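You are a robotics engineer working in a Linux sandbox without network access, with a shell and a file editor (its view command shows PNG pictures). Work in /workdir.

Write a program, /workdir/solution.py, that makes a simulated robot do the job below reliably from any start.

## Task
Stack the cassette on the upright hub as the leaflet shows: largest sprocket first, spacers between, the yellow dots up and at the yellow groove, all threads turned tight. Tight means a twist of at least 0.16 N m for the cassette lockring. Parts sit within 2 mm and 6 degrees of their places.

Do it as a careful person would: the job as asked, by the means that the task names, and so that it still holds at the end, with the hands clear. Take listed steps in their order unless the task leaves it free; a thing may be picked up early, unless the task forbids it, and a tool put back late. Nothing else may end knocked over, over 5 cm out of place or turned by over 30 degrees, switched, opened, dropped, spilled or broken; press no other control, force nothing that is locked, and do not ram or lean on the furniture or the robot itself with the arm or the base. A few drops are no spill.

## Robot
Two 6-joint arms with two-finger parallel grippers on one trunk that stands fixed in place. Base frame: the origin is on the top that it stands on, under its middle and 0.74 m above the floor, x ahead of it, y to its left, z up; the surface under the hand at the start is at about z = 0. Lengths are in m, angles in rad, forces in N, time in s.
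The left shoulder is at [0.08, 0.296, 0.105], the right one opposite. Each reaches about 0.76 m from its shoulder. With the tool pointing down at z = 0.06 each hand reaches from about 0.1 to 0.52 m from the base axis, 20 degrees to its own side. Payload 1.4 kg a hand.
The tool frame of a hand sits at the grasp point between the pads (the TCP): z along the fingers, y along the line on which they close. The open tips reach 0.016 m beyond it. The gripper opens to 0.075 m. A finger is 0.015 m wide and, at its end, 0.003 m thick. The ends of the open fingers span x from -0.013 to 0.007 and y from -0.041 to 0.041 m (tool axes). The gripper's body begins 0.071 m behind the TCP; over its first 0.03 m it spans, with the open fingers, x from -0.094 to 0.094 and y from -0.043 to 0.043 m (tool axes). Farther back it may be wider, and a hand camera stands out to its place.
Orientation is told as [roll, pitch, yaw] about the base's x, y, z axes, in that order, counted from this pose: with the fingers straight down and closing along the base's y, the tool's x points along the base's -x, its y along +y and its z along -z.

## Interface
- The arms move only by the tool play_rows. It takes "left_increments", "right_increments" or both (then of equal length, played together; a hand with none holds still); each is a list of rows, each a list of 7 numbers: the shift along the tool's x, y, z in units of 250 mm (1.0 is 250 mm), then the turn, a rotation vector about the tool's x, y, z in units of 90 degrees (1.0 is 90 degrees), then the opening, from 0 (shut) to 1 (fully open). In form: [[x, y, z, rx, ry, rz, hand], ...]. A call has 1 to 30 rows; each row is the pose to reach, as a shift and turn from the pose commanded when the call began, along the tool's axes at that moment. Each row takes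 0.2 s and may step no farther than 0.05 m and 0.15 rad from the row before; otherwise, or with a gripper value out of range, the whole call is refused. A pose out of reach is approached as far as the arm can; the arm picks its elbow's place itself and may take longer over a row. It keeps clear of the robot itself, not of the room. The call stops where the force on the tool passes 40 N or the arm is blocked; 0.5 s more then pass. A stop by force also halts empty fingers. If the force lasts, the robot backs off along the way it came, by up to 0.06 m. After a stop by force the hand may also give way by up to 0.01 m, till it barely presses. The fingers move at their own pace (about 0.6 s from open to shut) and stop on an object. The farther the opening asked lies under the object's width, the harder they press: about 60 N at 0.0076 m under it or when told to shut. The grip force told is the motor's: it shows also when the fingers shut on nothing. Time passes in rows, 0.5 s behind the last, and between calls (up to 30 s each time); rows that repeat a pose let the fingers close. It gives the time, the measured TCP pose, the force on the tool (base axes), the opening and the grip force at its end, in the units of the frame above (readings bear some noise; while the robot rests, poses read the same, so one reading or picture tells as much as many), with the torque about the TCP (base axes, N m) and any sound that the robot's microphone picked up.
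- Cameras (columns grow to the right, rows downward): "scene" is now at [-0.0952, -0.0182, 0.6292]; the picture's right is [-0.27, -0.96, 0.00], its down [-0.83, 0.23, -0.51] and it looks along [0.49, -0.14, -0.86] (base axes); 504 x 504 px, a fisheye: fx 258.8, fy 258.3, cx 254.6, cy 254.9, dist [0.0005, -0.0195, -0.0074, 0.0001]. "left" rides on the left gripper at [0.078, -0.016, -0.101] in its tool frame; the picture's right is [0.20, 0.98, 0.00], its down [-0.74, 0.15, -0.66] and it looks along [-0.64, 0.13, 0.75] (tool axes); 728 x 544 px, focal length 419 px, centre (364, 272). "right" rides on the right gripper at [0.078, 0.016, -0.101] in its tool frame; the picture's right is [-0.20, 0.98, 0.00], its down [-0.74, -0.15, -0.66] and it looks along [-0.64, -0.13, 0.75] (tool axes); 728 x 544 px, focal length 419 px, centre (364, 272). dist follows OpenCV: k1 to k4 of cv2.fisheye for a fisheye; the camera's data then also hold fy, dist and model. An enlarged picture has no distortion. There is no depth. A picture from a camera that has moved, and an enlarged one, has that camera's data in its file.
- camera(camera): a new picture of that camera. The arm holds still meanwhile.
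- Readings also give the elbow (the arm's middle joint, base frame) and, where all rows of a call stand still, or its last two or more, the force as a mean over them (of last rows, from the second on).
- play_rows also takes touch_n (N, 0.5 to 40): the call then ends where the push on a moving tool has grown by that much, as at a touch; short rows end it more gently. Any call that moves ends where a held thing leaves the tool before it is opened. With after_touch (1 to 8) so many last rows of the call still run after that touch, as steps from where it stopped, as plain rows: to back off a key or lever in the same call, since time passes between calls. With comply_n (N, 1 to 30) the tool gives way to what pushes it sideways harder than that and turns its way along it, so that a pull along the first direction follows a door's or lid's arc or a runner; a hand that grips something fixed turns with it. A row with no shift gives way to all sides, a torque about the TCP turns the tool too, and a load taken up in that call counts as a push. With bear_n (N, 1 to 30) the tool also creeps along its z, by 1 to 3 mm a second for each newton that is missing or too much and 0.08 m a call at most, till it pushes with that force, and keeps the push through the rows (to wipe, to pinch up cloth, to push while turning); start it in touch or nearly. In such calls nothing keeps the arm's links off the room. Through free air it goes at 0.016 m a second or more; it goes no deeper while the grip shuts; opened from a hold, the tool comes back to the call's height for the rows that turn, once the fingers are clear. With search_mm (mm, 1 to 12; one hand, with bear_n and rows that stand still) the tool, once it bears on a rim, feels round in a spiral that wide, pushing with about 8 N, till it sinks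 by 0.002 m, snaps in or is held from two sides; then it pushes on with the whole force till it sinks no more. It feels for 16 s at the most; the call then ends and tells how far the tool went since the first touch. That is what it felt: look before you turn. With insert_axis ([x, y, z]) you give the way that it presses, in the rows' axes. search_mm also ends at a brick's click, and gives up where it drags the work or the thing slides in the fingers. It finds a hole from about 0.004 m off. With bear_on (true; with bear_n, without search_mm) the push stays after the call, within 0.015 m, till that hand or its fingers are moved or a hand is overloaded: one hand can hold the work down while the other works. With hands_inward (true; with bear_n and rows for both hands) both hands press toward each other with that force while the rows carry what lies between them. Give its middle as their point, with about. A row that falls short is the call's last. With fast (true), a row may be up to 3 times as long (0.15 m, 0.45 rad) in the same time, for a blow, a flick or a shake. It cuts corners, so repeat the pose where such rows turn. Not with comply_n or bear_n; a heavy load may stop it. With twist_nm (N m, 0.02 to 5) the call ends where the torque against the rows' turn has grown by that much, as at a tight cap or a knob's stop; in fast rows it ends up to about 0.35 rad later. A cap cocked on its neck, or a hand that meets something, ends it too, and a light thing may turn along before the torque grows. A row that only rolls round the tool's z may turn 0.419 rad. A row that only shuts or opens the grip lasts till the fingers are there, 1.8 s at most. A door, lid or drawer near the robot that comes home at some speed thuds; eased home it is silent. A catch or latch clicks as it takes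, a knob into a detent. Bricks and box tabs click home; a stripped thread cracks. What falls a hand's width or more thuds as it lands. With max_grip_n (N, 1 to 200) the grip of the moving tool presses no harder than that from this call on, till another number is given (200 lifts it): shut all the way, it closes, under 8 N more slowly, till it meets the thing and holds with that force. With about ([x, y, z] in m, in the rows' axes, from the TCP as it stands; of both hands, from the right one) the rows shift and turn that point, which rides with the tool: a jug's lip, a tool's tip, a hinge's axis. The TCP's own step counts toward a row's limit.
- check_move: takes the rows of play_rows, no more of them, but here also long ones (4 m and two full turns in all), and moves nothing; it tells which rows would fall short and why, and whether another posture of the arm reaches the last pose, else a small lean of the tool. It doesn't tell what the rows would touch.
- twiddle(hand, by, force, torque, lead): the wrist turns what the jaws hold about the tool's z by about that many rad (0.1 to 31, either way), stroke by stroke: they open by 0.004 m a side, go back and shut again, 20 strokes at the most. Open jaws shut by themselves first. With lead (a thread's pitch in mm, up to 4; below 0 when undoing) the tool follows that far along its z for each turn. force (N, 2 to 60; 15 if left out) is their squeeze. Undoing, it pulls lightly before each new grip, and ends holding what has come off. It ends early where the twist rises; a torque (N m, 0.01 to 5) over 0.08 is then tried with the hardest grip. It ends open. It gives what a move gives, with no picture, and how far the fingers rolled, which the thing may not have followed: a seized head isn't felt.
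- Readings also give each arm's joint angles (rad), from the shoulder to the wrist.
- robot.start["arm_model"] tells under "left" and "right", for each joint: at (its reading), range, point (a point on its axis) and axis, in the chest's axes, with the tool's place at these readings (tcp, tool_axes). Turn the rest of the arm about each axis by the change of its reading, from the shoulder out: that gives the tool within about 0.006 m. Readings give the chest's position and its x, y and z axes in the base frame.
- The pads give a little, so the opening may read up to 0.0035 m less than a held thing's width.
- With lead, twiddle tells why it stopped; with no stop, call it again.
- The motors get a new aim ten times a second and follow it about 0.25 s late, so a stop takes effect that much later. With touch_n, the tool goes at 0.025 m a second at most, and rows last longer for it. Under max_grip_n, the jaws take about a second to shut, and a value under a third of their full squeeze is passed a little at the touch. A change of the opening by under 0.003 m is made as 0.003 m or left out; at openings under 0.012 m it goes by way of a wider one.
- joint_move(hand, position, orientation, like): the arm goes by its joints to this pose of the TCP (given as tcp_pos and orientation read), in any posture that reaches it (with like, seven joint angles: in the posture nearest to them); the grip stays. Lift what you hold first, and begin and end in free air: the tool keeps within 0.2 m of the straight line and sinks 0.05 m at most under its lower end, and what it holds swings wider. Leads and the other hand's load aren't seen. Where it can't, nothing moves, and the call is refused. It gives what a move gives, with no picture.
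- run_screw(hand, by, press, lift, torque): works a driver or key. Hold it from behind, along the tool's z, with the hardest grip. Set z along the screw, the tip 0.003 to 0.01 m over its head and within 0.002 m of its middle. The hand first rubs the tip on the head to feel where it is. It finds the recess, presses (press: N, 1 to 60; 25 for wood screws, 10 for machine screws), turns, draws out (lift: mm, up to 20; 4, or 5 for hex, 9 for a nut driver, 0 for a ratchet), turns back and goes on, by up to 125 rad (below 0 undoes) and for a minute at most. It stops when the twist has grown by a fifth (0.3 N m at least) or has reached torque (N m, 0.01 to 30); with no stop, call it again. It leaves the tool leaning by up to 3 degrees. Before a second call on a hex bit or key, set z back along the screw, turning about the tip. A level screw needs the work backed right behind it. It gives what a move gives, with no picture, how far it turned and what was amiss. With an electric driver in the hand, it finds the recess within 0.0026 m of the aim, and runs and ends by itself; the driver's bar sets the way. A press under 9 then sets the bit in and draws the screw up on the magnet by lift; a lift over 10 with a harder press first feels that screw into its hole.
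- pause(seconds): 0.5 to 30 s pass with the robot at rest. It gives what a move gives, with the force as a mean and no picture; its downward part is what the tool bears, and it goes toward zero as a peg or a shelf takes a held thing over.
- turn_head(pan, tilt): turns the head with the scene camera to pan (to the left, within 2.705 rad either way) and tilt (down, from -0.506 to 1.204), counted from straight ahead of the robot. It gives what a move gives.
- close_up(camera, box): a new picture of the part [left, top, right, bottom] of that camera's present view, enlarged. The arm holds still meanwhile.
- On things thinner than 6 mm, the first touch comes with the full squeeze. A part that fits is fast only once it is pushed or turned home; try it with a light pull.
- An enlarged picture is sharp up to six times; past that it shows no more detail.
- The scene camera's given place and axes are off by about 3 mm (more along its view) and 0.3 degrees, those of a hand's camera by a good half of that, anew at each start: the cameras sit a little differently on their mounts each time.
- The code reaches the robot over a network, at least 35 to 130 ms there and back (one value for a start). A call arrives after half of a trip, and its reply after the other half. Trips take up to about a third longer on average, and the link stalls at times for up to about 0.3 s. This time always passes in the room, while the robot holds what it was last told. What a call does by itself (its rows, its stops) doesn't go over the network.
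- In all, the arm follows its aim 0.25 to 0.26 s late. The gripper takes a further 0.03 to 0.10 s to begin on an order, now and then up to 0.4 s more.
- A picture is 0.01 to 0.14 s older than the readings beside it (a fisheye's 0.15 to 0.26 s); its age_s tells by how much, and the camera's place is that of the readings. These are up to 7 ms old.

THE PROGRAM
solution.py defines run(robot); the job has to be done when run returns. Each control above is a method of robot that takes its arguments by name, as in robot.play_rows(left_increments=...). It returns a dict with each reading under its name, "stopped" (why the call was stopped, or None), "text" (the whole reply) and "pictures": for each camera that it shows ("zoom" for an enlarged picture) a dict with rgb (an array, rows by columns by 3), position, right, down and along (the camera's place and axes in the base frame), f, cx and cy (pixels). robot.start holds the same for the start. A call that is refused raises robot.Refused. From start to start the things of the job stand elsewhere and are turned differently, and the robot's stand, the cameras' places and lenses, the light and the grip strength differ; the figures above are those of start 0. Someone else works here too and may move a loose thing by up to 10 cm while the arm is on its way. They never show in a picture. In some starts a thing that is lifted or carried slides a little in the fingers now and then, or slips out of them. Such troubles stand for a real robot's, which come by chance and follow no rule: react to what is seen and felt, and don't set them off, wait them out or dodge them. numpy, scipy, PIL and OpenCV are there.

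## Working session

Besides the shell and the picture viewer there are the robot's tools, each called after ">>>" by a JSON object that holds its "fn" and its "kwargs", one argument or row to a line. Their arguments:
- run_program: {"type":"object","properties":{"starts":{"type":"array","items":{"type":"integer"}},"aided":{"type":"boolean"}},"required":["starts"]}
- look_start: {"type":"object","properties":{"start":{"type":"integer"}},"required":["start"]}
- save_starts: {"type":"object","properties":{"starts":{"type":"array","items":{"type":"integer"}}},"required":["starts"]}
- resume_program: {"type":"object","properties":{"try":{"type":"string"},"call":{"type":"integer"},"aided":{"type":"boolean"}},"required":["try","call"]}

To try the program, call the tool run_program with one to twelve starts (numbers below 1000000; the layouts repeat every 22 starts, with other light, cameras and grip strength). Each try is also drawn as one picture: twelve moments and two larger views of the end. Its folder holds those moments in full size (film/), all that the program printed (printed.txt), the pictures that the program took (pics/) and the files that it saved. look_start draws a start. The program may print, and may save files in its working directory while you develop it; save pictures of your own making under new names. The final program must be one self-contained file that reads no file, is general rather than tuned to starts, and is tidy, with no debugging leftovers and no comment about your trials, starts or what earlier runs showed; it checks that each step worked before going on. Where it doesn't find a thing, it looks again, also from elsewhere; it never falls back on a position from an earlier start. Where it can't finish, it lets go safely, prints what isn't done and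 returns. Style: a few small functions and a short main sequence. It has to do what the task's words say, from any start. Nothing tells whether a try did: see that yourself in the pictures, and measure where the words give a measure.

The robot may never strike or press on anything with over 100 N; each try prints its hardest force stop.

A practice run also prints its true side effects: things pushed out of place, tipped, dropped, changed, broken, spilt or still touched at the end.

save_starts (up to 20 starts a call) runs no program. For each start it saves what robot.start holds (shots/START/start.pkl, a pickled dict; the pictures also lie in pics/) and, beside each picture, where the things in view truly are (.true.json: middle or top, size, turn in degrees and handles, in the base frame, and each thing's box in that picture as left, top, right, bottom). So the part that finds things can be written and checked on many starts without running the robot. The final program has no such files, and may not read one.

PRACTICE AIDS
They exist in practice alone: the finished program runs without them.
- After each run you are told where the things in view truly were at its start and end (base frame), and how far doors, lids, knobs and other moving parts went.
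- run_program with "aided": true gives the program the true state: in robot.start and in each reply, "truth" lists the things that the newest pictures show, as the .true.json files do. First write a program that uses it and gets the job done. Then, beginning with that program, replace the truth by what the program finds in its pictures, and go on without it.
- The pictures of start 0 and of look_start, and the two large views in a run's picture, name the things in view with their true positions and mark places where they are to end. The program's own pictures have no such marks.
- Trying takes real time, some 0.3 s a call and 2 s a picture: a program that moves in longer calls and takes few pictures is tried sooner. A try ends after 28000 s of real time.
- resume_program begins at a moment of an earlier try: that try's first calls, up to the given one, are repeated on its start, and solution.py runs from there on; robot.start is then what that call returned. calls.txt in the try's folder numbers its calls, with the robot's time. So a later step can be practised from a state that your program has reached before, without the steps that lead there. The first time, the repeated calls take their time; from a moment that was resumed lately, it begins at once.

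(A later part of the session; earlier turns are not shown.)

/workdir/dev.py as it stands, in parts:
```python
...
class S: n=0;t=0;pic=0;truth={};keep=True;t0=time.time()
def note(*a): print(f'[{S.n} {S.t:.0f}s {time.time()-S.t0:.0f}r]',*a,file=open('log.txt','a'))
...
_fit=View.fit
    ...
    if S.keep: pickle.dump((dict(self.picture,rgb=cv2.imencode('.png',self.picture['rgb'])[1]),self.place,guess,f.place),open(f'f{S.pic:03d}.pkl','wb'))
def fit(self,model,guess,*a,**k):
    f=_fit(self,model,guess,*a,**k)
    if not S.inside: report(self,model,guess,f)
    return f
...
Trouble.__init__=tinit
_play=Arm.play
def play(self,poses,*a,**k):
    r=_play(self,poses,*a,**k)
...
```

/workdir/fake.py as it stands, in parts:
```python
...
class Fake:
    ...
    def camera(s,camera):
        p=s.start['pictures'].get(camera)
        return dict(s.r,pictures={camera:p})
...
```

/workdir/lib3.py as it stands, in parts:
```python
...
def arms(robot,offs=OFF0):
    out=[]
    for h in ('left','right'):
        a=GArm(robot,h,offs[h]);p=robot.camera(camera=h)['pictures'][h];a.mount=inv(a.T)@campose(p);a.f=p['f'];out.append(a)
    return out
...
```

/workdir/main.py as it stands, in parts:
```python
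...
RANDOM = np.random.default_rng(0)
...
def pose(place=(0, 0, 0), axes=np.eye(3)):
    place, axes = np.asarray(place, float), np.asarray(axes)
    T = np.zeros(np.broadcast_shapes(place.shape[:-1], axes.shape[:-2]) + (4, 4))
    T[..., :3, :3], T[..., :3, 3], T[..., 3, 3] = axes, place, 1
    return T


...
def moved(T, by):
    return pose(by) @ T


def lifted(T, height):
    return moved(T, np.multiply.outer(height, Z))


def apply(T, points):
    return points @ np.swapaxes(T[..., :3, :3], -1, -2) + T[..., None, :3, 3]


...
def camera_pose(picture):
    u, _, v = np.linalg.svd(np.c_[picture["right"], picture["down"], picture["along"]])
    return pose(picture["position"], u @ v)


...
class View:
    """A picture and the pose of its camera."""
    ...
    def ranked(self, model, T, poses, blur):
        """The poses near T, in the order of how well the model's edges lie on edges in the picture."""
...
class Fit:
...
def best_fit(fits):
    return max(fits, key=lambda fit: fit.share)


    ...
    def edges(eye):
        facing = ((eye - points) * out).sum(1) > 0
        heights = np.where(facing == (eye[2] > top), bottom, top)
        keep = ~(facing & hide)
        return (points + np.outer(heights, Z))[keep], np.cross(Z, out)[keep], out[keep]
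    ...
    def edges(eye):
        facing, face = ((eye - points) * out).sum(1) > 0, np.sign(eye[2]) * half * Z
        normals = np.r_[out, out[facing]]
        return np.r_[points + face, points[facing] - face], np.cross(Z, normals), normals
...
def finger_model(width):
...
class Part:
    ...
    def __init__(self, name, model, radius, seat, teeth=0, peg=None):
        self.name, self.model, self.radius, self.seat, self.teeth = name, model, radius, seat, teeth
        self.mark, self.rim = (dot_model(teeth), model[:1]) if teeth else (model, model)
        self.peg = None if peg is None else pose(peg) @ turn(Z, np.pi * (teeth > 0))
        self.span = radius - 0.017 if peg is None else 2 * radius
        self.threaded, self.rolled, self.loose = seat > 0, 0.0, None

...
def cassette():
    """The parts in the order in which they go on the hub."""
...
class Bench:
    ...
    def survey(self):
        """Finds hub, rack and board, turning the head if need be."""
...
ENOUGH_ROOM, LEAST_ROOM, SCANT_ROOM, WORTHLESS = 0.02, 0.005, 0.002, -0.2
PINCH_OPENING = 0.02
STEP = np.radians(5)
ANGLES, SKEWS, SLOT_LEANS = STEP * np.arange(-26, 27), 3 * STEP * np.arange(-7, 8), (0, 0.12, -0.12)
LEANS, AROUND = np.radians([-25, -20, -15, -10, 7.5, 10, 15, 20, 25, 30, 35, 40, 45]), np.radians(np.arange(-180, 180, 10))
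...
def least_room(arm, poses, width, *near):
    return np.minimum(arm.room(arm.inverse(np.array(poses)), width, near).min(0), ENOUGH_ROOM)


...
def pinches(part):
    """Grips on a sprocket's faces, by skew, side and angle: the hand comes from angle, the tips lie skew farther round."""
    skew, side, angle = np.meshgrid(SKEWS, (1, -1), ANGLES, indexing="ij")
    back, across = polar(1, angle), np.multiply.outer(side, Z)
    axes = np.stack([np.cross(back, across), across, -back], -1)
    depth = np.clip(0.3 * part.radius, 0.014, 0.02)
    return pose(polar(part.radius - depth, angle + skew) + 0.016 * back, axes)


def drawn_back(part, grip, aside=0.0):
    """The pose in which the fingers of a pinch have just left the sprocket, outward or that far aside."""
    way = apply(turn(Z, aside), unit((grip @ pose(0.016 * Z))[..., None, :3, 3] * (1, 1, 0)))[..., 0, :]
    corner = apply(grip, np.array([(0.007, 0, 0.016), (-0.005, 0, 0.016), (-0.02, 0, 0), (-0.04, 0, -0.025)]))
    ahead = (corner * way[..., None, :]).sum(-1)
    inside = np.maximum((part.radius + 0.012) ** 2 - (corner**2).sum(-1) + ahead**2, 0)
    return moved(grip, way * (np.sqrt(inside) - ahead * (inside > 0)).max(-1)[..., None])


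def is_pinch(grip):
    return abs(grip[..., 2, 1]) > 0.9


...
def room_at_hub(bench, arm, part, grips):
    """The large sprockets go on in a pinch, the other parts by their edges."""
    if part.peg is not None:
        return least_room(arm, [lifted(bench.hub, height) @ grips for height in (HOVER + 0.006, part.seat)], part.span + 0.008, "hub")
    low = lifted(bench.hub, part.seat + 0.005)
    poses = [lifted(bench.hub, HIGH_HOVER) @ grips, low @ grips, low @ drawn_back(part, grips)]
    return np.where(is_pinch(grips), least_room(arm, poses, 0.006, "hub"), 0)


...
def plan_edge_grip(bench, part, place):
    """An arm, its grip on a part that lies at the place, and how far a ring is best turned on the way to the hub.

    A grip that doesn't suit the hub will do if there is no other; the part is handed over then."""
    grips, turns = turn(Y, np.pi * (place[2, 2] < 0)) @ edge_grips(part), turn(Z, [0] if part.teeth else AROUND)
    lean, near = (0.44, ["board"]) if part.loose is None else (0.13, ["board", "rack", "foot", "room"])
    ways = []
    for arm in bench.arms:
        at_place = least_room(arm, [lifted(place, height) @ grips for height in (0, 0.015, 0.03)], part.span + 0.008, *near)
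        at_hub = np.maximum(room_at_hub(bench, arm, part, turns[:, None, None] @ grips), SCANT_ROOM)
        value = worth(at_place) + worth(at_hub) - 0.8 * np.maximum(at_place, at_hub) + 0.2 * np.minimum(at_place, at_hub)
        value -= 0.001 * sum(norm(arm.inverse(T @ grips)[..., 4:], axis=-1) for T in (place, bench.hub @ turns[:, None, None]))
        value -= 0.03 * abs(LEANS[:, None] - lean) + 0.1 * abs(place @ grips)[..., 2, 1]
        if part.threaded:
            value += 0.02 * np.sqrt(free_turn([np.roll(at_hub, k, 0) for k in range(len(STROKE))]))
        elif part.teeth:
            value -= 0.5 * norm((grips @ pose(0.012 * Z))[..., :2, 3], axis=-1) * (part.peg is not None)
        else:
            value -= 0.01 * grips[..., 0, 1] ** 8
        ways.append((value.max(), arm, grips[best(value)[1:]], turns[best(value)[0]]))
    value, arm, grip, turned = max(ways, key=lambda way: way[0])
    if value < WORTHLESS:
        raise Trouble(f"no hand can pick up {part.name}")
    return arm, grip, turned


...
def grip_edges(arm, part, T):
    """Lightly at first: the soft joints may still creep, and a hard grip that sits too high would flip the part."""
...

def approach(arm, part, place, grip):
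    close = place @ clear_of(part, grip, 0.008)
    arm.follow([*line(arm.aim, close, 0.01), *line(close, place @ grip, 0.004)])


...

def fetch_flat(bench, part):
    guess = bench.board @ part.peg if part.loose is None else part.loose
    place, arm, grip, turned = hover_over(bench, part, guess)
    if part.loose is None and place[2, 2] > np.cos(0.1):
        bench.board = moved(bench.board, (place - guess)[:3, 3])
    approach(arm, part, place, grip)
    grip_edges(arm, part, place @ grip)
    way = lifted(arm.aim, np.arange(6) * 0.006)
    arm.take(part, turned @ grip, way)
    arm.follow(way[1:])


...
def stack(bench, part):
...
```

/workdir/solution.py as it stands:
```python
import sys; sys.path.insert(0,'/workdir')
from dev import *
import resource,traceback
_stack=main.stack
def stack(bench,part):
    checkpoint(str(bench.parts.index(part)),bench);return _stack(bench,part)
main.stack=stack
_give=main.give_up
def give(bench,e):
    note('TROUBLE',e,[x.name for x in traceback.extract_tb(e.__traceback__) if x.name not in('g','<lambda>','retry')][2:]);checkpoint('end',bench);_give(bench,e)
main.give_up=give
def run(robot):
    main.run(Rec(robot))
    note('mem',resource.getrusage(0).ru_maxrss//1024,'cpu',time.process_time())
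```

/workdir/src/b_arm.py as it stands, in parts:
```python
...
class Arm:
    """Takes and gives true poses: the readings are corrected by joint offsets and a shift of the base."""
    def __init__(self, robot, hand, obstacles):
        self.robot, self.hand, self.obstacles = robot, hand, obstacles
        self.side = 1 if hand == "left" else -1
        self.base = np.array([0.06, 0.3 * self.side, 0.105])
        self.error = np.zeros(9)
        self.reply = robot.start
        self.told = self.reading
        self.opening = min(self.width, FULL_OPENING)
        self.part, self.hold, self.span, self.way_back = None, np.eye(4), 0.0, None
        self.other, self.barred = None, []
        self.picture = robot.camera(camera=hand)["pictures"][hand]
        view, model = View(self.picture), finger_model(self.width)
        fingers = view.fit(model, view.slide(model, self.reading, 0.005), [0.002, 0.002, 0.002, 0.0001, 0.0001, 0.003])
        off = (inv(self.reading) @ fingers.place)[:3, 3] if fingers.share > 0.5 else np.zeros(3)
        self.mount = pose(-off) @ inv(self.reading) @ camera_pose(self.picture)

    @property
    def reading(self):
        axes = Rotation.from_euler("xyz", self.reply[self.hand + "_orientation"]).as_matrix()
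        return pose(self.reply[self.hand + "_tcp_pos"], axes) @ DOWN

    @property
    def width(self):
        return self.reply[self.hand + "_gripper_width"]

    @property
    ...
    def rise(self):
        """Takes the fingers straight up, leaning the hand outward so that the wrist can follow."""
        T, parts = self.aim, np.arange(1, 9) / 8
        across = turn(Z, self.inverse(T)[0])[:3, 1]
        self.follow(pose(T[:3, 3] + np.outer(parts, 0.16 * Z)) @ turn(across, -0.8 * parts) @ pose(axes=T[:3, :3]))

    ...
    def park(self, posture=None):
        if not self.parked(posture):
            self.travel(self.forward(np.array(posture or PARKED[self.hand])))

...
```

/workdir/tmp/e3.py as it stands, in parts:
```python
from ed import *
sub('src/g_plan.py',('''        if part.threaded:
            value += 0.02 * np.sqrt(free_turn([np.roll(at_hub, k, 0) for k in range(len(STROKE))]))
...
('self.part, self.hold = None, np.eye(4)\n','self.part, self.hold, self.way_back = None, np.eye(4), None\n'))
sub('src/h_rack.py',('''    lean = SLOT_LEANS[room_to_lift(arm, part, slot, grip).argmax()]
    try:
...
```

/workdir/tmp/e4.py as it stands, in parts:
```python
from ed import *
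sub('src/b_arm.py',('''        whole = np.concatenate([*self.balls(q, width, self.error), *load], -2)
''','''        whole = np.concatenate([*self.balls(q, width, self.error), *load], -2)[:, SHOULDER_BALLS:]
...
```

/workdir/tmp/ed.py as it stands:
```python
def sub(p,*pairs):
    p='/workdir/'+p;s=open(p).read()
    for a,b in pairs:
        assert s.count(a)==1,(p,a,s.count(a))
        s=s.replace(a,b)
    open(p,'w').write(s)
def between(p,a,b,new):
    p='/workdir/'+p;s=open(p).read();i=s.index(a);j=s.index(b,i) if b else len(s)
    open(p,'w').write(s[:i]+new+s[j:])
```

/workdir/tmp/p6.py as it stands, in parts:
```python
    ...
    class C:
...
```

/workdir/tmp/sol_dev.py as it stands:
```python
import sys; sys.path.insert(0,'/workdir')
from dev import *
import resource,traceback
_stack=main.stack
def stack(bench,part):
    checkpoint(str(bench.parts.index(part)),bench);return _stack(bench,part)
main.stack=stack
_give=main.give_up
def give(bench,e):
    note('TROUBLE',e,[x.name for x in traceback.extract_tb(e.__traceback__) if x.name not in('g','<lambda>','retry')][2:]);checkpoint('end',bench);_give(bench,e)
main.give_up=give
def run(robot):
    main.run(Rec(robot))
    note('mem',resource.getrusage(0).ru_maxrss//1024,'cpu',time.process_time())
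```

```bash
cd /workdir
python3 - <<'E'
import sys; sys.path.insert(0,'tmp')
from ed import *
between('src/b_arm.py','''        self.picture = robot.camera(camera=hand)''','''    @property
    def reading''','''        self.picture, self.mount, self.clearest = None, None, -1.0

    def find_fingers(self):
        """The fingertips show where the hand's camera truly sits; the clearest picture of them counts."""
        self.picture = self.robot.camera(camera=self.hand)["pictures"][self.hand]
        view, model, T = View(self.picture), finger_model(self.width), self.reading
        starts = view.ranked(model, T, moved(T, RANDOM.normal(0, 0.0025, (6000, 3))), 0.0005)[:12]
        fit = best_fit(view.fit(model, start, [0.002] * 3 + [0.0001, 0.0001, 0.003], T) for start in starts)
        if fit.share > self.clearest:
            self.mount, self.clearest = pose(-(inv(T) @ fit.place)[:3, 3]) @ inv(T) @ camera_pose(self.picture), fit.share

''')
sub('src/k_job.py',('''    for arm in bench.arms:
        arm.rise()
    bench.survey()
    for arm in bench.arms[::-1]:
        arm.other.park()
''','''    for arm in bench.arms:
        arm.find_fingers()
        arm.rise()
        arm.find_fingers()
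    bench.survey()
    for arm in bench.arms[::-1]:
        arm.other.park()
        arm.find_fingers()
'''))
sub('src/g_plan.py',
('''    depth = np.clip(0.3 * part.radius, 0.014, 0.02)
''','''    depth = min(np.clip(0.3 * part.radius, 0.014, 0.02), part.radius - 0.023)
'''),
('''    corner = apply(grip, np.array([(0.007, 0, 0.016), (-0.005, 0, 0.016), (-0.02, 0, 0), (-0.04, 0, -0.025)]))
''','''    corner = apply(grip, FINGER_CORNERS)
'''),
('''PINCH_OPENING = 0.02
''','''PINCH_OPENING = 0.02
FINGER_CORNERS = np.array([(0.007, 0, 0.016), (-0.005, 0, 0.016), (-0.02, 0, 0), (-0.04, 0, -0.025)])
'''),
('''    """The large sprockets go on in a pinch, the other parts by their edges."""''','''    """The large sprockets go on in a pinch that keeps off their bore, the other parts by their edges."""'''),
('''    return np.where(is_pinch(grips), least_room(arm, poses, 0.006, "hub"), 0)
''','''    off_bore = norm(apply(grips, FINGER_CORNERS)[..., :2], axis=-1).min(-1) - 0.0185
    return np.where(is_pinch(grips), np.minimum(least_room(arm, poses, 0.006, "hub"), 4 * off_bore), 0)
'''))
sub('src/d_models.py',('''self.threaded, self.rolled, self.loose = seat > 0, 0.0, None''','''self.threaded, self.rolled, self.loose, self.misses = seat > 0, 0.0, None, 0'''))
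sub('src/h_rack.py',('''def fetch_flat(bench, part):
''','''def fetch_flat(bench, part):
    """After a miss the fingers go a little deeper."""
'''),
('''    approach(arm, part, place, grip)
    grip_edges(arm, part, place @ grip)
    way''','''    place, part.misses = lifted(place, -0.0008 * min(part.misses, 2)), part.misses + 1
    approach(arm, part, place, grip)
    grip_edges(arm, part, place @ grip)
    way'''))
sub('dev.py',("def fit(self,model,guess,*a,**k):\n    f=_fit(self,model,guess,*a,**k)\n    if not S.inside:","def fit(self,model,guess,*a,**k):\n    f=_fit(self,model,guess,*a,**k)\n    if not S.inside and inspect.stack()[2].function!='best_fit' and inspect.stack()[1].function!='<genexpr>':"),
("_play=Arm.play\n","""_ff=Arm.find_fingers
def ff(self):
    self_c=self.clearest;self.clearest=-1;m=self.mount;_ff(self);note('fingers',self.hand,round(self.clearest,2),(self.mount[:3,3]*1000).round(1))
    if self.clearest<self_c: self.clearest,self.mount=self_c,m
Arm.find_fingers=ff
_play=Arm.play
"""))
E
sed -n '/def off_bore/,+3p' src/g_plan.py; python3 build.py; python3 - <<'E'
import sys; sys.path.insert(0,'/workdir')
from main import *
for p in cassette():
    if p.peg is None:
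        g=pinches(p)[:,0,26]
        print(p.teeth,(1000*(norm(apply(g,FINGER_CORNERS)[...,:2],axis=-1).min(-1)-0.0185)).round(0))
E
cat tmp/p6.py | head -40
```

```text
36 [11. 20. 26. 32. 33. 34. 35. 36. 35. 33. 32. 30. 30. 29. 30.]
32 [ 7. 13. 19. 24. 25. 26. 27. 28. 27. 25. 24. 22. 21. 21. 21.]
28 [ 2.  8. 15. 18. 19. 20. 22. 23. 21. 20. 18. 17. 16. 16. 16.]
24 [-3.  4. 10. 13. 14. 15. 16. 17. 16. 14. 12. 11. 10. 10. 10.]
21 [-6.  1.  7.  8.  9. 10. 11. 12. 11.  9.  8.  6.  5.  5.  5.]
18 [-8. -2.  1.  2.  3.  4.  5.  6.  5.  3.  2.  0. -1. -1. -1.]
16 [-8. -2. -0.  0.  1.  2.  4.  5.  4.  2.  0. -1. -2. -2. -2.]
import sys; sys.path.insert(0,'/workdir/tmp')
from s2 import *
def setup(s):
    b=Bench(Fake(s));B,R,h=truths(s);b.board,b.rack,b.hub=B,R,pose([*h[:2],HUB_HEIGHT])@turn(Z,np.pi)
    v=View(pickle.load(open(f'shots/{s}/start.pkl','rb'))['pictures']['scene'])
    class C:
        def gap(s,balls): return np.full(balls.shape[:-2],1.0)
    b.clutter=C();return b
if __name__=='__main__':
  for s in range(22):
    b=setup(s);out=[];t=time.time()
    for part in b.parts:
        if part.peg is not None:
            try:
                arm,grip,T=plan_edge_grip(b,part);peg=b.board@part.peg
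                r=min(least_room(arm,[peg@grip,lifted(peg,.03)@grip],wide_enough(part),'board'),least_room(arm,[lifted(b.hub,h)@T@grip for h in (.03,part.seat)],wide_enough(part),'hub'))
                out.append(f'{arm.hand[0]}{round(np.degrees(np.arccos(-grip[2,2])))}/{round(r*1000)}')
            except Trouble: out.append('XXX')
        else: b.racked.remove(part)
        b.stacked.append(part)
    print(s,' '.join(out),round(time.time()-t,1))
```

```bash
cd /workdir && python3 - <<'E'
import sys; sys.path.insert(0,'tmp')
from ed import *
sub('tmp/p6.py',("    b.clutter=C();return b","    b.clutter=C()\n    for a in b.arms: a.find_fingers()\n    return b"))
E
(OMP_NUM_THREADS=1 timeout 570 python3 tmp/dry.py 0 10 16 1 > tmp/d1.txt 2>&1 & OMP_NUM_THREADS=1 timeout 570 python3 tmp/dry.py 0 15 9 20 > tmp/d2.txt 2>&1; wait); cat tmp/d1.txt tmp/d2.txt | cut -c1-260; cp tmp/sol_dev.py solution.py
```

```text
10  ~(21,3)l r ~(21,2)l r ~l r ~l r ~l r ~l r ~l r r r r r r lock r 110 lean25 rows 3763 51s
16  (22,4)r r (25,2)r r r r r r ~~l r ~~l r ~~l r r r r r r lock r 100 lean25 rows 3719 62s
1  ~(20,5)r r ~(11,19)r r ~~l r ~l r ~l r ~l r ~l r r r r r r lock r 110 lean25 rows 3994 62s
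15  ~(20,2)l r ~(27,2)l r ~l r ~l r ~l r ~l r ~l r r r r r r lock r 110 lean25 rows 3974 57s
9  (16,3)l l (20,9)l l l r l r l r l r l r l r l r l lock r 70 lean35 rows 3788 72s
20  ~~(25,3)r r (21,16)l r l r l r ~l r l r l r l r l r r lock r 90 lean25 rows 3809 51s
```

>>> {"fn": "run_program", "kwargs": {
  "starts": [410,411,412,413,414,415,416,417,418,419]
}}

```text
start 410: the program ran to its end; ended at 719 s after 402 calls; force stops 0; side effects: none; picture: runs/076_start410/film.png
truly, at the start (base frame, m): thirty six tooth sprocket middle [0.377, 0.1, 0.086], turned 88.0 degrees; sprocket spacer middle [0.429, -0.277, 0.027], turned -106.0 degrees; thirty two tooth sprocket middle [0.339, 0.102, 0.078], turned 88.0 degrees; sprocket spacer middle [0.41, -0.347, 0.027], turned -106.0 degrees; twenty eight tooth sprocket middle [0.301, 0.103, 0.07], turned 88.0 degrees; sprocket spacer middle [0.39, -0.416, 0.027], turned -106.0 degrees; twenty four tooth sprocket middle [0.262, 0.104, 0.062], turned 88.0 degrees; sprocket spacer middle [0.37, -0.485, 0.027], turned -106.0 degrees; twenty one tooth sprocket middle [0.223, 0.105, 0.056], turned 88.0 degrees; eighteen tooth sprocket middle [0.185, 0.106, 0.05], turned 88.0 degrees; sprocket spacer middle [0.352, -0.293, 0.027], turned -106.0 degrees; sixteen tooth sprocket middle [0.147, 0.108, 0.046], turned 88.0 degrees; sprocket spacer middle [0.332, -0.362, 0.027], turned -106.0 degrees; fourteen tooth sprocket middle [0.28, -0.248, 0.025], turned -106.0 degrees; sprocket spacer middle [0.313, -0.432, 0.027], turned -106.0 degrees; twelve tooth sprocket middle [0.255, -0.334, 0.025], turned -106.0 degrees
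truly, at the end (base frame, m): thirty six tooth sprocket middle [0.31, -0.085, 0.126], turned -89.0 degrees; thirty two tooth sprocket middle [0.31, -0.085, 0.13], turned -89.0 degrees; twenty eight tooth sprocket middle [0.31, -0.085, 0.134], turned -90.0 degrees; twenty four tooth sprocket middle [0.325, 0.021, 0.017], turned 152.0 degrees; twenty one tooth sprocket middle [0.223, 0.104, 0.057], turned 88.0 degrees; eighteen tooth sprocket middle [0.185, 0.106, 0.051], turned 88.0 degrees; sixteen tooth sprocket middle [0.147, 0.107, 0.047], turned 88.0 degrees; fourteen tooth sprocket middle [0.28, -0.248, 0.025], turned -106.0 degrees; twelve tooth sprocket middle [0.255, -0.334, 0.025], turned -106.0 degrees; eleven tooth sprocket middle [0.232, -0.416, 0.026], turned -106.0 degrees; cassette lockring middle [0.209, -0.498, 0.025], turned -106.0 degrees; sprocket board middle [0.261, 0.104, 0.014], turned -92.0 degrees; small pedal bearing middle [0.225, 0.319, 0.023], turned -90.0 degrees; amber reflector middle [0.35, 0.323, 0.039], turned -90.0 degrees; dust cap middle [0.285, 0.345, 0.022], turned -90.0 degrees; bronze sleeve middle [0.35, 0.375, 0.053], turned -90.0 degrees
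Stopped: the 24 tooth sprocket is not seen in the rack. Not done: the 24 tooth sprocket and all that comes after it.

start 411: the program ran to its end; ended at 1783 s after 911 calls; force stops 0; side effects: none; picture: runs/076_start411/film.png
truly, at the start (base frame, m): thirty six tooth sprocket middle [0.35, 0.157, 0.086], turned 108.0 degrees; sprocket spacer middle [0.379, -0.174, 0.027], turned -92.0 degrees; thirty two tooth sprocket middle [0.314, 0.145, 0.078], turned 108.0 degrees; sprocket spacer middle [0.376, -0.246, 0.027], turned -92.0 degrees; twenty eight tooth sprocket middle [0.277, 0.133, 0.07], turned 109.0 degrees; sprocket spacer middle [0.373, -0.318, 0.027], turned -92.0 degrees; twenty four tooth sprocket middle [0.241, 0.121, 0.062], turned 108.0 degrees; sprocket spacer middle [0.371, -0.39, 0.027], turned -92.0 degrees; twenty one tooth sprocket middle [0.204, 0.109, 0.056], turned 108.0 degrees; sprocket spacer middle [0.368, -0.462, 0.027], turned -92.0 degrees; eighteen tooth sprocket middle [0.168, 0.097, 0.05], turned 108.0 degrees; sixteen tooth sprocket middle [0.132, 0.085, 0.046], turned 108.0 degrees; fourteen tooth sprocket middle [0.227, -0.18, 0.025], turned -92.0 degrees; twelve tooth sprocket middle [0.223, -0.27, 0.025], turned -92.0 degrees; sprocket spacer middle [0.299, -0.423, 0.027], turned -92.0 degrees; red pedal body middle [0.375, 0.425, 0.06], turned -90.0 degrees
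truly, at the end (base frame, m): thirty six tooth sprocket middle [0.26, -0.035, 0.126], turned -90.0 degrees; thirty two tooth sprocket middle [0.26, -0.035, 0.13], turned -90.0 degrees; twenty eight tooth sprocket middle [0.26, -0.035, 0.134], turned -91.0 degrees; twenty four tooth sprocket middle [0.26, -0.035, 0.138], turned -91.0 degrees; sprocket spacer middle [0.26, -0.035, 0.155], turned -1.0 degrees; twenty one tooth sprocket middle [0.26, -0.035, 0.142], turned -90.0 degrees; sprocket spacer middle [0.26, -0.035, 0.159], turned -12.0 degrees; eighteen tooth sprocket middle [0.26, -0.035, 0.145], turned -90.0 degrees; sixteen tooth sprocket middle [0.26, -0.035, 0.149], turned -90.0 degrees; fourteen tooth sprocket middle [0.26, -0.035, 0.153], turned -90.0 degrees; twelve tooth sprocket middle [0.26, -0.035, 0.157], turned -90.0 degrees; eleven tooth sprocket middle [0.26, -0.035, 0.161], turned -90.0 degrees; cassette lockring middle [0.26, -0.035, 0.163], turned 80.0 degrees
The cassette is stacked and the lockring is tight.

start 412: the program ran to its end; ended at 1879 s after 991 calls; force stops 0; side effects: none; picture: runs/076_start412/film.png
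truly, at the start (base frame, m): thirty six tooth sprocket middle [0.382, -0.173, 0.086], turned 102.0 degrees; thirty two tooth sprocket middle [0.345, -0.181, 0.078], turned 102.0 degrees; twenty eight tooth sprocket middle [0.307, -0.189, 0.07], turned 102.0 degrees; twenty four tooth sprocket middle [0.27, -0.197, 0.062], turned 102.0 degrees; sprocket spacer middle [0.181, -0.788, 0.027], turned -115.0 degrees; twenty one tooth sprocket middle [0.232, -0.206, 0.056], turned 102.0 degrees; eighteen tooth sprocket middle [0.195, -0.214, 0.05], turned 102.0 degrees; sixteen tooth sprocket middle [0.158, -0.222, 0.046], turned 102.0 degrees; fourteen tooth sprocket middle [0.129, -0.539, 0.025], turned -115.0 degrees; twelve tooth sprocket middle [0.091, -0.621, 0.025], turned -115.0 degrees; eleven tooth sprocket middle [0.055, -0.698, 0.026], turned -115.0 degrees; cassette lockring middle [0.02, -0.775, 0.025], turned -115.0 degrees; pedal leaflet middle [0.549, 0.275, 0.133], turned -90.0 degrees; sprocket board middle [0.269, -0.197, 0.014], turned -78.0 degrees; red pedal body middle [0.375, 0.525, 0.06], turned -90.0 degrees; left pedal board middle [0.28, 0.525, 0.021], turned -90.0 degrees
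truly, at the end (base frame, m): thirty six tooth sprocket middle [0.26, -0.435, 0.126], turned -89.0 degrees; thirty two tooth sprocket middle [0.26, -0.435, 0.13], turned -89.0 degrees; twenty eight tooth sprocket middle [0.26, -0.435, 0.134], turned -90.0 degrees; twenty four tooth sprocket middle [0.26, -0.435, 0.138], turned -90.0 degrees; sprocket spacer middle [0.26, -0.435, 0.155], turned -101.0 degrees; twenty one tooth sprocket middle [0.26, -0.435, 0.142], turned -90.0 degrees; sprocket spacer middle [0.26, -0.435, 0.159], turned -100.0 degrees; eighteen tooth sprocket middle [0.26, -0.435, 0.145], turned -90.0 degrees; sixteen tooth sprocket middle [0.26, -0.435, 0.149], turned -90.0 degrees; fourteen tooth sprocket middle [0.26, -0.435, 0.153], turned -90.0 degrees; twelve tooth sprocket middle [0.26, -0.435, 0.157], turned -90.0 degrees; eleven tooth sprocket middle [0.26, -0.435, 0.161], turned -90.0 degrees; cassette lockring middle [0.26, -0.435, 0.163], turned 0.0 degrees; spacer board middle [0.139, -0.689, 0.015], turned -115.0 degrees
The cassette is stacked and the lockring is tight.

start 413: the program ran to its end; ended at 1762 s after 902 calls; force stops 0; side effects: none; picture: runs/076_start413/film.png
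truly, at the start (base frame, m): thirty six tooth sprocket middle [0.452, 0.294, 0.086], turned 121.0 degrees; thirty two tooth sprocket middle [0.418, 0.274, 0.078], turned 121.0 degrees; sprocket spacer middle [0.438, -0.156, 0.027], turned -88.0 degrees; twenty eight tooth sprocket middle [0.386, 0.254, 0.07], turned 121.0 degrees; sprocket spacer middle [0.441, -0.228, 0.027], turned -88.0 degrees; twenty four tooth sprocket middle [0.353, 0.234, 0.062], turned 121.0 degrees; sprocket spacer middle [0.443, -0.3, 0.027], turned -88.0 degrees; twenty one tooth sprocket middle [0.32, 0.213, 0.057], turned 121.0 degrees; sprocket spacer middle [0.446, -0.372, 0.027], turned -88.0 degrees; eighteen tooth sprocket middle [0.288, 0.194, 0.051], turned 121.0 degrees; sixteen tooth sprocket middle [0.255, 0.174, 0.047], turned 121.0 degrees; sprocket spacer middle [0.37, -0.195, 0.027], turned -88.0 degrees; fourteen tooth sprocket middle [0.284, -0.101, 0.025], turned -88.0 degrees; sprocket spacer middle [0.372, -0.267, 0.027], turned -88.0 degrees; twelve tooth sprocket middle [0.287, -0.191, 0.025], turned -88.0 degrees; sprocket spacer middle [0.374, -0.339, 0.027], turned -88.0 degrees
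truly, at the end (base frame, m): thirty six tooth sprocket middle [0.31, 0.015, 0.126], turned -89.0 degrees; thirty two tooth sprocket middle [0.31, 0.015, 0.13], turned -89.0 degrees; twenty eight tooth sprocket middle [0.31, 0.015, 0.134], turned -90.0 degrees; twenty four tooth sprocket middle [0.31, 0.015, 0.138], turned -90.0 degrees; sprocket spacer middle [0.31, 0.015, 0.155], turned -70.0 degrees; twenty one tooth sprocket middle [0.31, 0.015, 0.142], turned -90.0 degrees; sprocket spacer middle [0.31, 0.015, 0.159], turned -30.0 degrees; eighteen tooth sprocket middle [0.31, 0.015, 0.145], turned -90.0 degrees; sixteen tooth sprocket middle [0.31, 0.015, 0.149], turned -90.0 degrees; fourteen tooth sprocket middle [0.31, 0.015, 0.153], turned -90.0 degrees; twelve tooth sprocket middle [0.31, 0.015, 0.157], turned -90.0 degrees; eleven tooth sprocket middle [0.31, 0.015, 0.161], turned -90.0 degrees; cassette lockring middle [0.31, 0.015, 0.163], turned 31.0 degrees
The cassette is stacked and the lockring is tight.

start 414: the program ran to its end; ended at 1846 s after 944 calls; force stops 0; side effects: none; picture: runs/076_start414/film.png
truly, at the start (base frame, m): thirty six tooth sprocket middle [0.452, -0.024, 0.086], turned 93.0 degrees; sprocket spacer middle [0.319, -0.333, 0.027], turned -85.0 degrees; thirty two tooth sprocket middle [0.414, -0.026, 0.078], turned 93.0 degrees; sprocket spacer middle [0.325, -0.405, 0.027], turned -85.0 degrees; twenty eight tooth sprocket middle [0.376, -0.028, 0.07], turned 93.0 degrees; sprocket spacer middle [0.331, -0.476, 0.027], turned -85.0 degrees; twenty four tooth sprocket middle [0.338, -0.03, 0.062], turned 93.0 degrees; sprocket spacer middle [0.337, -0.548, 0.027], turned -85.0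 degrees; twenty one tooth sprocket middle [0.299, -0.032, 0.056], turned 93.0 degrees; sprocket spacer middle [0.344, -0.62, 0.027], turned -85.0 degrees; eighteen tooth sprocket middle [0.261, -0.034, 0.05], turned 93.0 degrees; sprocket spacer middle [0.252, -0.375, 0.027], turned -85.0 degrees; sixteen tooth sprocket middle [0.223, -0.036, 0.046], turned 93.0 degrees; sprocket spacer middle [0.258, -0.447, 0.027], turned -85.0 degrees; fourteen tooth sprocket middle [0.169, -0.358, 0.025], turned -85.0 degrees; sprocket spacer middle [0.265, -0.518, 0.027], turned -85.0 degrees
truly, at the end (base frame, m): thirty six tooth sprocket middle [0.31, -0.185, 0.126], turned -90.0 degrees; thirty two tooth sprocket middle [0.31, -0.185, 0.13], turned -90.0 degrees; twenty eight tooth sprocket middle [0.31, -0.185, 0.134], turned -90.0 degrees; twenty four tooth sprocket middle [0.31, -0.185, 0.138], turned -90.0 degrees; sprocket spacer middle [0.31, -0.185, 0.155], turned -92.0 degrees; twenty one tooth sprocket middle [0.31, -0.185, 0.142], turned -90.0 degrees; sprocket spacer middle [0.31, -0.185, 0.159], turned -43.0 degrees; eighteen tooth sprocket middle [0.31, -0.185, 0.145], turned -90.0 degrees; sixteen tooth sprocket middle [0.31, -0.185, 0.149], turned -90.0 degrees; fourteen tooth sprocket middle [0.31, -0.185, 0.153], turned -90.0 degrees; twelve tooth sprocket middle [0.31, -0.185, 0.157], turned -90.0 degrees; eleven tooth sprocket middle [0.31, -0.185, 0.161], turned -90.0 degrees; cassette lockring middle [0.31, -0.185, 0.163], turned 50.0 degrees
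The cassette is stacked and the lockring is tight.

start 415: the program ran to its end; ended at 1600 s after 828 calls; force stops 0; side effects: none; picture: runs/076_start415/film.png
truly, at the start (base frame, m): thirty six tooth sprocket middle [0.41, 0.102, 0.086], turned 86.0 degrees; sprocket spacer middle [0.394, -0.237, 0.027], turned -89.0 degrees; thirty two tooth sprocket middle [0.372, 0.105, 0.078], turned 86.0 degrees; sprocket spacer middle [0.395, -0.309, 0.027], turned -89.0 degrees; twenty eight tooth sprocket middle [0.334, 0.108, 0.07], turned 86.0 degrees; sprocket spacer middle [0.397, -0.381, 0.027], turned -89.0 degrees; twenty four tooth sprocket middle [0.296, 0.11, 0.062], turned 86.0 degrees; sprocket spacer middle [0.398, -0.453, 0.027], turned -89.0 degrees; twenty one tooth sprocket middle [0.257, 0.113, 0.056], turned 86.0 degrees; sprocket spacer middle [0.399, -0.525, 0.027], turned -89.0 degrees; eighteen tooth sprocket middle [0.219, 0.116, 0.05], turned 86.0 degrees; sprocket spacer middle [0.325, -0.274, 0.027], turned -89.0 degrees; sixteen tooth sprocket middle [0.181, 0.118, 0.046], turned 86.0 degrees; sprocket spacer middle [0.326, -0.346, 0.027], turned -89.0 degrees; fourteen tooth sprocket middle [0.242, -0.252, 0.025], turned -89.0 degrees; sprocket spacer middle [0.327, -0.418, 0.027], turned -89.0 degrees
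truly, at the end (base frame, m): thirty six tooth sprocket middle [0.31, -0.085, 0.126], turned -89.0 degrees; thirty two tooth sprocket middle [0.31, -0.085, 0.13], turned -90.0 degrees; twenty eight tooth sprocket middle [0.31, -0.085, 0.134], turned -90.0 degrees; twenty four tooth sprocket middle [0.31, -0.085, 0.138], turned -91.0 degrees; sprocket spacer middle [0.31, -0.085, 0.155], turned -20.0 degrees; twenty one tooth sprocket middle [0.31, -0.085, 0.142], turned -90.0 degrees; sprocket spacer middle [0.31, -0.085, 0.159], turned -20.0 degrees; eighteen tooth sprocket middle [0.31, -0.085, 0.145], turned -90.0 degrees; sixteen tooth sprocket middle [0.31, -0.085, 0.149], turned -90.0 degrees; fourteen tooth sprocket middle [0.31, -0.085, 0.153], turned -90.0 degrees; twelve tooth sprocket middle [0.31, -0.085, 0.157], turned -90.0 degrees; eleven tooth sprocket middle [0.31, -0.085, 0.161], turned -90.0 degrees; cassette lockring middle [0.31, -0.085, 0.163], turned 60.0 degrees
The cassette is stacked and the lockring is tight.

start 416: the program ran to its end; ended at 1747 s after 915 calls; force stops 0; side effects: none; picture: runs/076_start416/film.png
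truly, at the start (base frame, m): thirty six tooth sprocket middle [0.394, 0.154, 0.086], turned 90.0 degrees; thirty two tooth sprocket middle [0.356, 0.155, 0.078], turned 90.0 degrees; twenty eight tooth sprocket middle [0.318, 0.155, 0.07], turned 90.0 degrees; sprocket spacer middle [0.345, -0.272, 0.027], turned -84.0 degrees; twenty four tooth sprocket middle [0.28, 0.155, 0.062], turned 90.0 degrees; sprocket spacer middle [0.353, -0.343, 0.027], turned -84.0 degrees; twenty one tooth sprocket middle [0.241, 0.155, 0.056], turned 90.0 degrees; sprocket spacer middle [0.361, -0.415, 0.027], turned -84.0 degrees; eighteen tooth sprocket middle [0.203, 0.156, 0.05], turned 90.0 degrees; sixteen tooth sprocket middle [0.165, 0.156, 0.046], turned 90.0 degrees; fourteen tooth sprocket middle [0.179, -0.157, 0.025], turned -84.0 degrees; twelve tooth sprocket middle [0.189, -0.247, 0.025], turned -84.0 degrees; eleven tooth sprocket middle [0.199, -0.331, 0.026], turned -84.0 degrees; amber reflector middle [0.35, 0.423, 0.039], turned -90.0 degrees; spacer board middle [0.266, -0.28, 0.015], turned -84.0 degrees; red pedal body middle [0.425, 0.475, 0.06], turned -90.0 degrees
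truly, at the end (base frame, m): thirty six tooth sprocket middle [0.31, 0.015, 0.126], turned -89.0 degrees; thirty two tooth sprocket middle [0.31, 0.015, 0.13], turned -90.0 degrees; twenty eight tooth sprocket middle [0.31, 0.015, 0.134], turned -90.0 degrees; twenty four tooth sprocket middle [0.31, 0.015, 0.138], turned -91.0 degrees; sprocket spacer middle [0.31, 0.015, 0.155], turned -50.0 degrees; twenty one tooth sprocket middle [0.31, 0.015, 0.142], turned -91.0 degrees; sprocket spacer middle [0.31, 0.015, 0.159], turned -11.0 degrees; eighteen tooth sprocket middle [0.31, 0.015, 0.145], turned -90.0 degrees; sixteen tooth sprocket middle [0.31, 0.015, 0.149], turned -90.0 degrees; fourteen tooth sprocket middle [0.31, 0.015, 0.153], turned -90.0 degrees; twelve tooth sprocket middle [0.31, 0.015, 0.157], turned -90.0 degrees; eleven tooth sprocket middle [0.31, 0.015, 0.161], turned -90.0 degrees; cassette lockring middle [0.31, 0.015, 0.163], turned 80.0 degrees
The cassette is stacked and the lockring is tight.

start 417: the program ran to its end; ended at 1651 s after 876 calls; force stops 0; side effects: none; picture: runs/076_start417/film.png
truly, at the start (base frame, m): thirty six tooth sprocket middle [0.446, 0.13, 0.086], turned 112.0 degrees; sprocket spacer middle [0.341, -0.202, 0.027], turned -77.0 degrees; thirty two tooth sprocket middle [0.411, 0.115, 0.078], turned 112.0 degrees; sprocket spacer middle [0.357, -0.272, 0.027], turned -77.0 degrees; twenty eight tooth sprocket middle [0.375, 0.101, 0.07], turned 112.0 degrees; sprocket spacer middle [0.374, -0.342, 0.027], turned -77.0 degrees; twenty four tooth sprocket middle [0.34, 0.086, 0.062], turned 112.0 degrees; sprocket spacer middle [0.39, -0.412, 0.027], turned -77.0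 degrees; twenty one tooth sprocket middle [0.304, 0.071, 0.056], turned 112.0 degrees; sprocket spacer middle [0.407, -0.482, 0.027], turned -77.0 degrees; eighteen tooth sprocket middle [0.269, 0.057, 0.05], turned 112.0 degrees; sprocket spacer middle [0.281, -0.253, 0.027], turned -77.0 degrees; sixteen tooth sprocket middle [0.234, 0.043, 0.046], turned 112.0 degrees; sprocket spacer middle [0.298, -0.323, 0.027], turned -77.0 degrees; fourteen tooth sprocket middle [0.196, -0.248, 0.025], turned -77.0 degrees; sprocket spacer middle [0.314, -0.393, 0.027], turned -77.0 degrees
truly, at the end (base frame, m): thirty six tooth sprocket middle [0.31, -0.085, 0.126], turned -90.0 degrees; thirty two tooth sprocket middle [0.31, -0.085, 0.13], turned -90.0 degrees; twenty eight tooth sprocket middle [0.31, -0.085, 0.134], turned -91.0 degrees; twenty four tooth sprocket middle [0.31, -0.085, 0.138], turned -90.0 degrees; sprocket spacer middle [0.31, -0.085, 0.155], turned -21.0 degrees; twenty one tooth sprocket middle [0.31, -0.085, 0.142], turned -90.0 degrees; sprocket spacer middle [0.31, -0.085, 0.159], turned -19.0 degrees; eighteen tooth sprocket middle [0.31, -0.085, 0.145], turned -90.0 degrees; sixteen tooth sprocket middle [0.31, -0.085, 0.149], turned -90.0 degrees; fourteen tooth sprocket middle [0.31, -0.085, 0.153], turned -90.0 degrees; twelve tooth sprocket middle [0.31, -0.085, 0.157], turned -90.0 degrees; eleven tooth sprocket middle [0.31, -0.085, 0.161], turned -90.0 degrees; cassette lockring middle [0.31, -0.085, 0.163], turned 63.0 degrees
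The cassette is stacked and the lockring is tight.

start 418: the program ran to its end; ended at 1710 s after 876 calls; force stops 0; side effects: none; picture: runs/076_start418/film.png
truly, at the start (base frame, m): thirty six tooth sprocket middle [0.486, 0.287, 0.086], turned 95.0 degrees; thirty two tooth sprocket middle [0.448, 0.283, 0.078], turned 95.0 degrees; sprocket spacer middle [0.42, -0.158, 0.027], turned -95.0 degrees; twenty eight tooth sprocket middle [0.41, 0.28, 0.07], turned 95.0 degrees; sprocket spacer middle [0.414, -0.229, 0.027], turned -95.0 degrees; twenty four tooth sprocket middle [0.372, 0.277, 0.062], turned 95.0 degrees; sprocket spacer middle [0.408, -0.301, 0.027], turned -95.0 degrees; twenty one tooth sprocket middle [0.333, 0.274, 0.056], turned 95.0 degrees; sprocket spacer middle [0.402, -0.373, 0.027], turned -95.0 degrees; eighteen tooth sprocket middle [0.295, 0.27, 0.05], turned 95.0 degrees; sprocket spacer middle [0.353, -0.116, 0.027], turned -95.0 degrees; sixteen tooth sprocket middle [0.257, 0.267, 0.046], turned 95.0 degrees; sprocket spacer middle [0.347, -0.188, 0.027], turned -95.0 degrees; fourteen tooth sprocket middle [0.273, -0.086, 0.025], turned -95.0 degrees; sprocket spacer middle [0.341, -0.26, 0.027], turned -95.0 degrees; twelve tooth sprocket middle [0.266, -0.175, 0.025], turned -95.0 degrees
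truly, at the end (base frame, m): thirty six tooth sprocket middle [0.31, 0.065, 0.126], turned -90.0 degrees; thirty two tooth sprocket middle [0.31, 0.065, 0.13], turned -90.0 degrees; twenty eight tooth sprocket middle [0.31, 0.065, 0.134], turned -90.0 degrees; twenty four tooth sprocket middle [0.31, 0.065, 0.138], turned -91.0 degrees; sprocket spacer middle [0.31, 0.065, 0.155], turned -42.0 degrees; twenty one tooth sprocket middle [0.31, 0.065, 0.142], turned -91.0 degrees; sprocket spacer middle [0.31, 0.065, 0.159], turned -30.0 degrees; eighteen tooth sprocket middle [0.31, 0.065, 0.145], turned -90.0 degrees; sixteen tooth sprocket middle [0.31, 0.065, 0.149], turned -91.0 degrees; fourteen tooth sprocket middle [0.31, 0.065, 0.153], turned -90.0 degrees; twelve tooth sprocket middle [0.31, 0.065, 0.157], turned -90.0 degrees; eleven tooth sprocket middle [0.31, 0.065, 0.161], turned -90.0 degrees; cassette lockring middle [0.31, 0.065, 0.163], turned 40.0 degrees
The cassette is stacked and the lockring is tight.

start 419: the program ran to its end; ended at 1700 s after 883 calls; force stops 0; side effects: none; picture: runs/076_start419/film.png
truly, at the start (base frame, m): thirty six tooth sprocket middle [0.319, -0.04, 0.086], turned 94.0 degrees; thirty two tooth sprocket middle [0.281, -0.043, 0.078], turned 94.0 degrees; twenty eight tooth sprocket middle [0.243, -0.046, 0.07], turned 94.0 degrees; sprocket spacer middle [0.35, -0.448, 0.027], turned -81.0 degrees; twenty four tooth sprocket middle [0.204, -0.049, 0.062], turned 94.0 degrees; twenty one tooth sprocket middle [0.166, -0.052, 0.056], turned 94.0 degrees; sprocket spacer middle [0.372, -0.59, 0.027], turned -81.0 degrees; eighteen tooth sprocket middle [0.128, -0.055, 0.05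], turned 94.0 degrees; sixteen tooth sprocket middle [0.09, -0.058, 0.046], turned 94.0 degrees; sprocket spacer middle [0.276, -0.423, 0.027], turned -81.0 degrees; fourteen tooth sprocket middle [0.18, -0.34, 0.025], turned -81.0 degrees; sprocket spacer middle [0.286, -0.494, 0.027], turned -81.0 degrees; twelve tooth sprocket middle [0.194, -0.429, 0.025], turned -81.0 degrees; sprocket spacer middle [0.297, -0.565, 0.027], turned -81.0 degrees; eleven tooth sprocket middle [0.206, -0.513, 0.026], turned -81.0 degrees; cassette lockring middle [0.219, -0.597, 0.025], turned -81.0 degrees
truly, at the end (base frame, m): thirty six tooth sprocket middle [0.31, -0.185, 0.126], turned -90.0 degrees; thirty two tooth sprocket middle [0.31, -0.185, 0.13], turned -90.0 degrees; twenty eight tooth sprocket middle [0.31, -0.185, 0.134], turned -90.0 degrees; twenty four tooth sprocket middle [0.31, -0.185, 0.138], turned -90.0 degrees; sprocket spacer middle [0.31, -0.185, 0.155], turned -30.0 degrees; twenty one tooth sprocket middle [0.31, -0.185, 0.142], turned -90.0 degrees; sprocket spacer middle [0.31, -0.185, 0.159], turned -30.0 degrees; eighteen tooth sprocket middle [0.31, -0.185, 0.145], turned -90.0 degrees; sixteen tooth sprocket middle [0.31, -0.185, 0.149], turned -90.0 degrees; fourteen tooth sprocket middle [0.31, -0.185, 0.153], turned -90.0 degrees; twelve tooth sprocket middle [0.31, -0.185, 0.157], turned -90.0 degrees; eleven tooth sprocket middle [0.31, -0.185, 0.161], turned -90.0 degrees; cassette lockring middle [0.31, -0.185, 0.163], turned 59.0 degrees
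The cassette is stacked and the lockring is tight.
```

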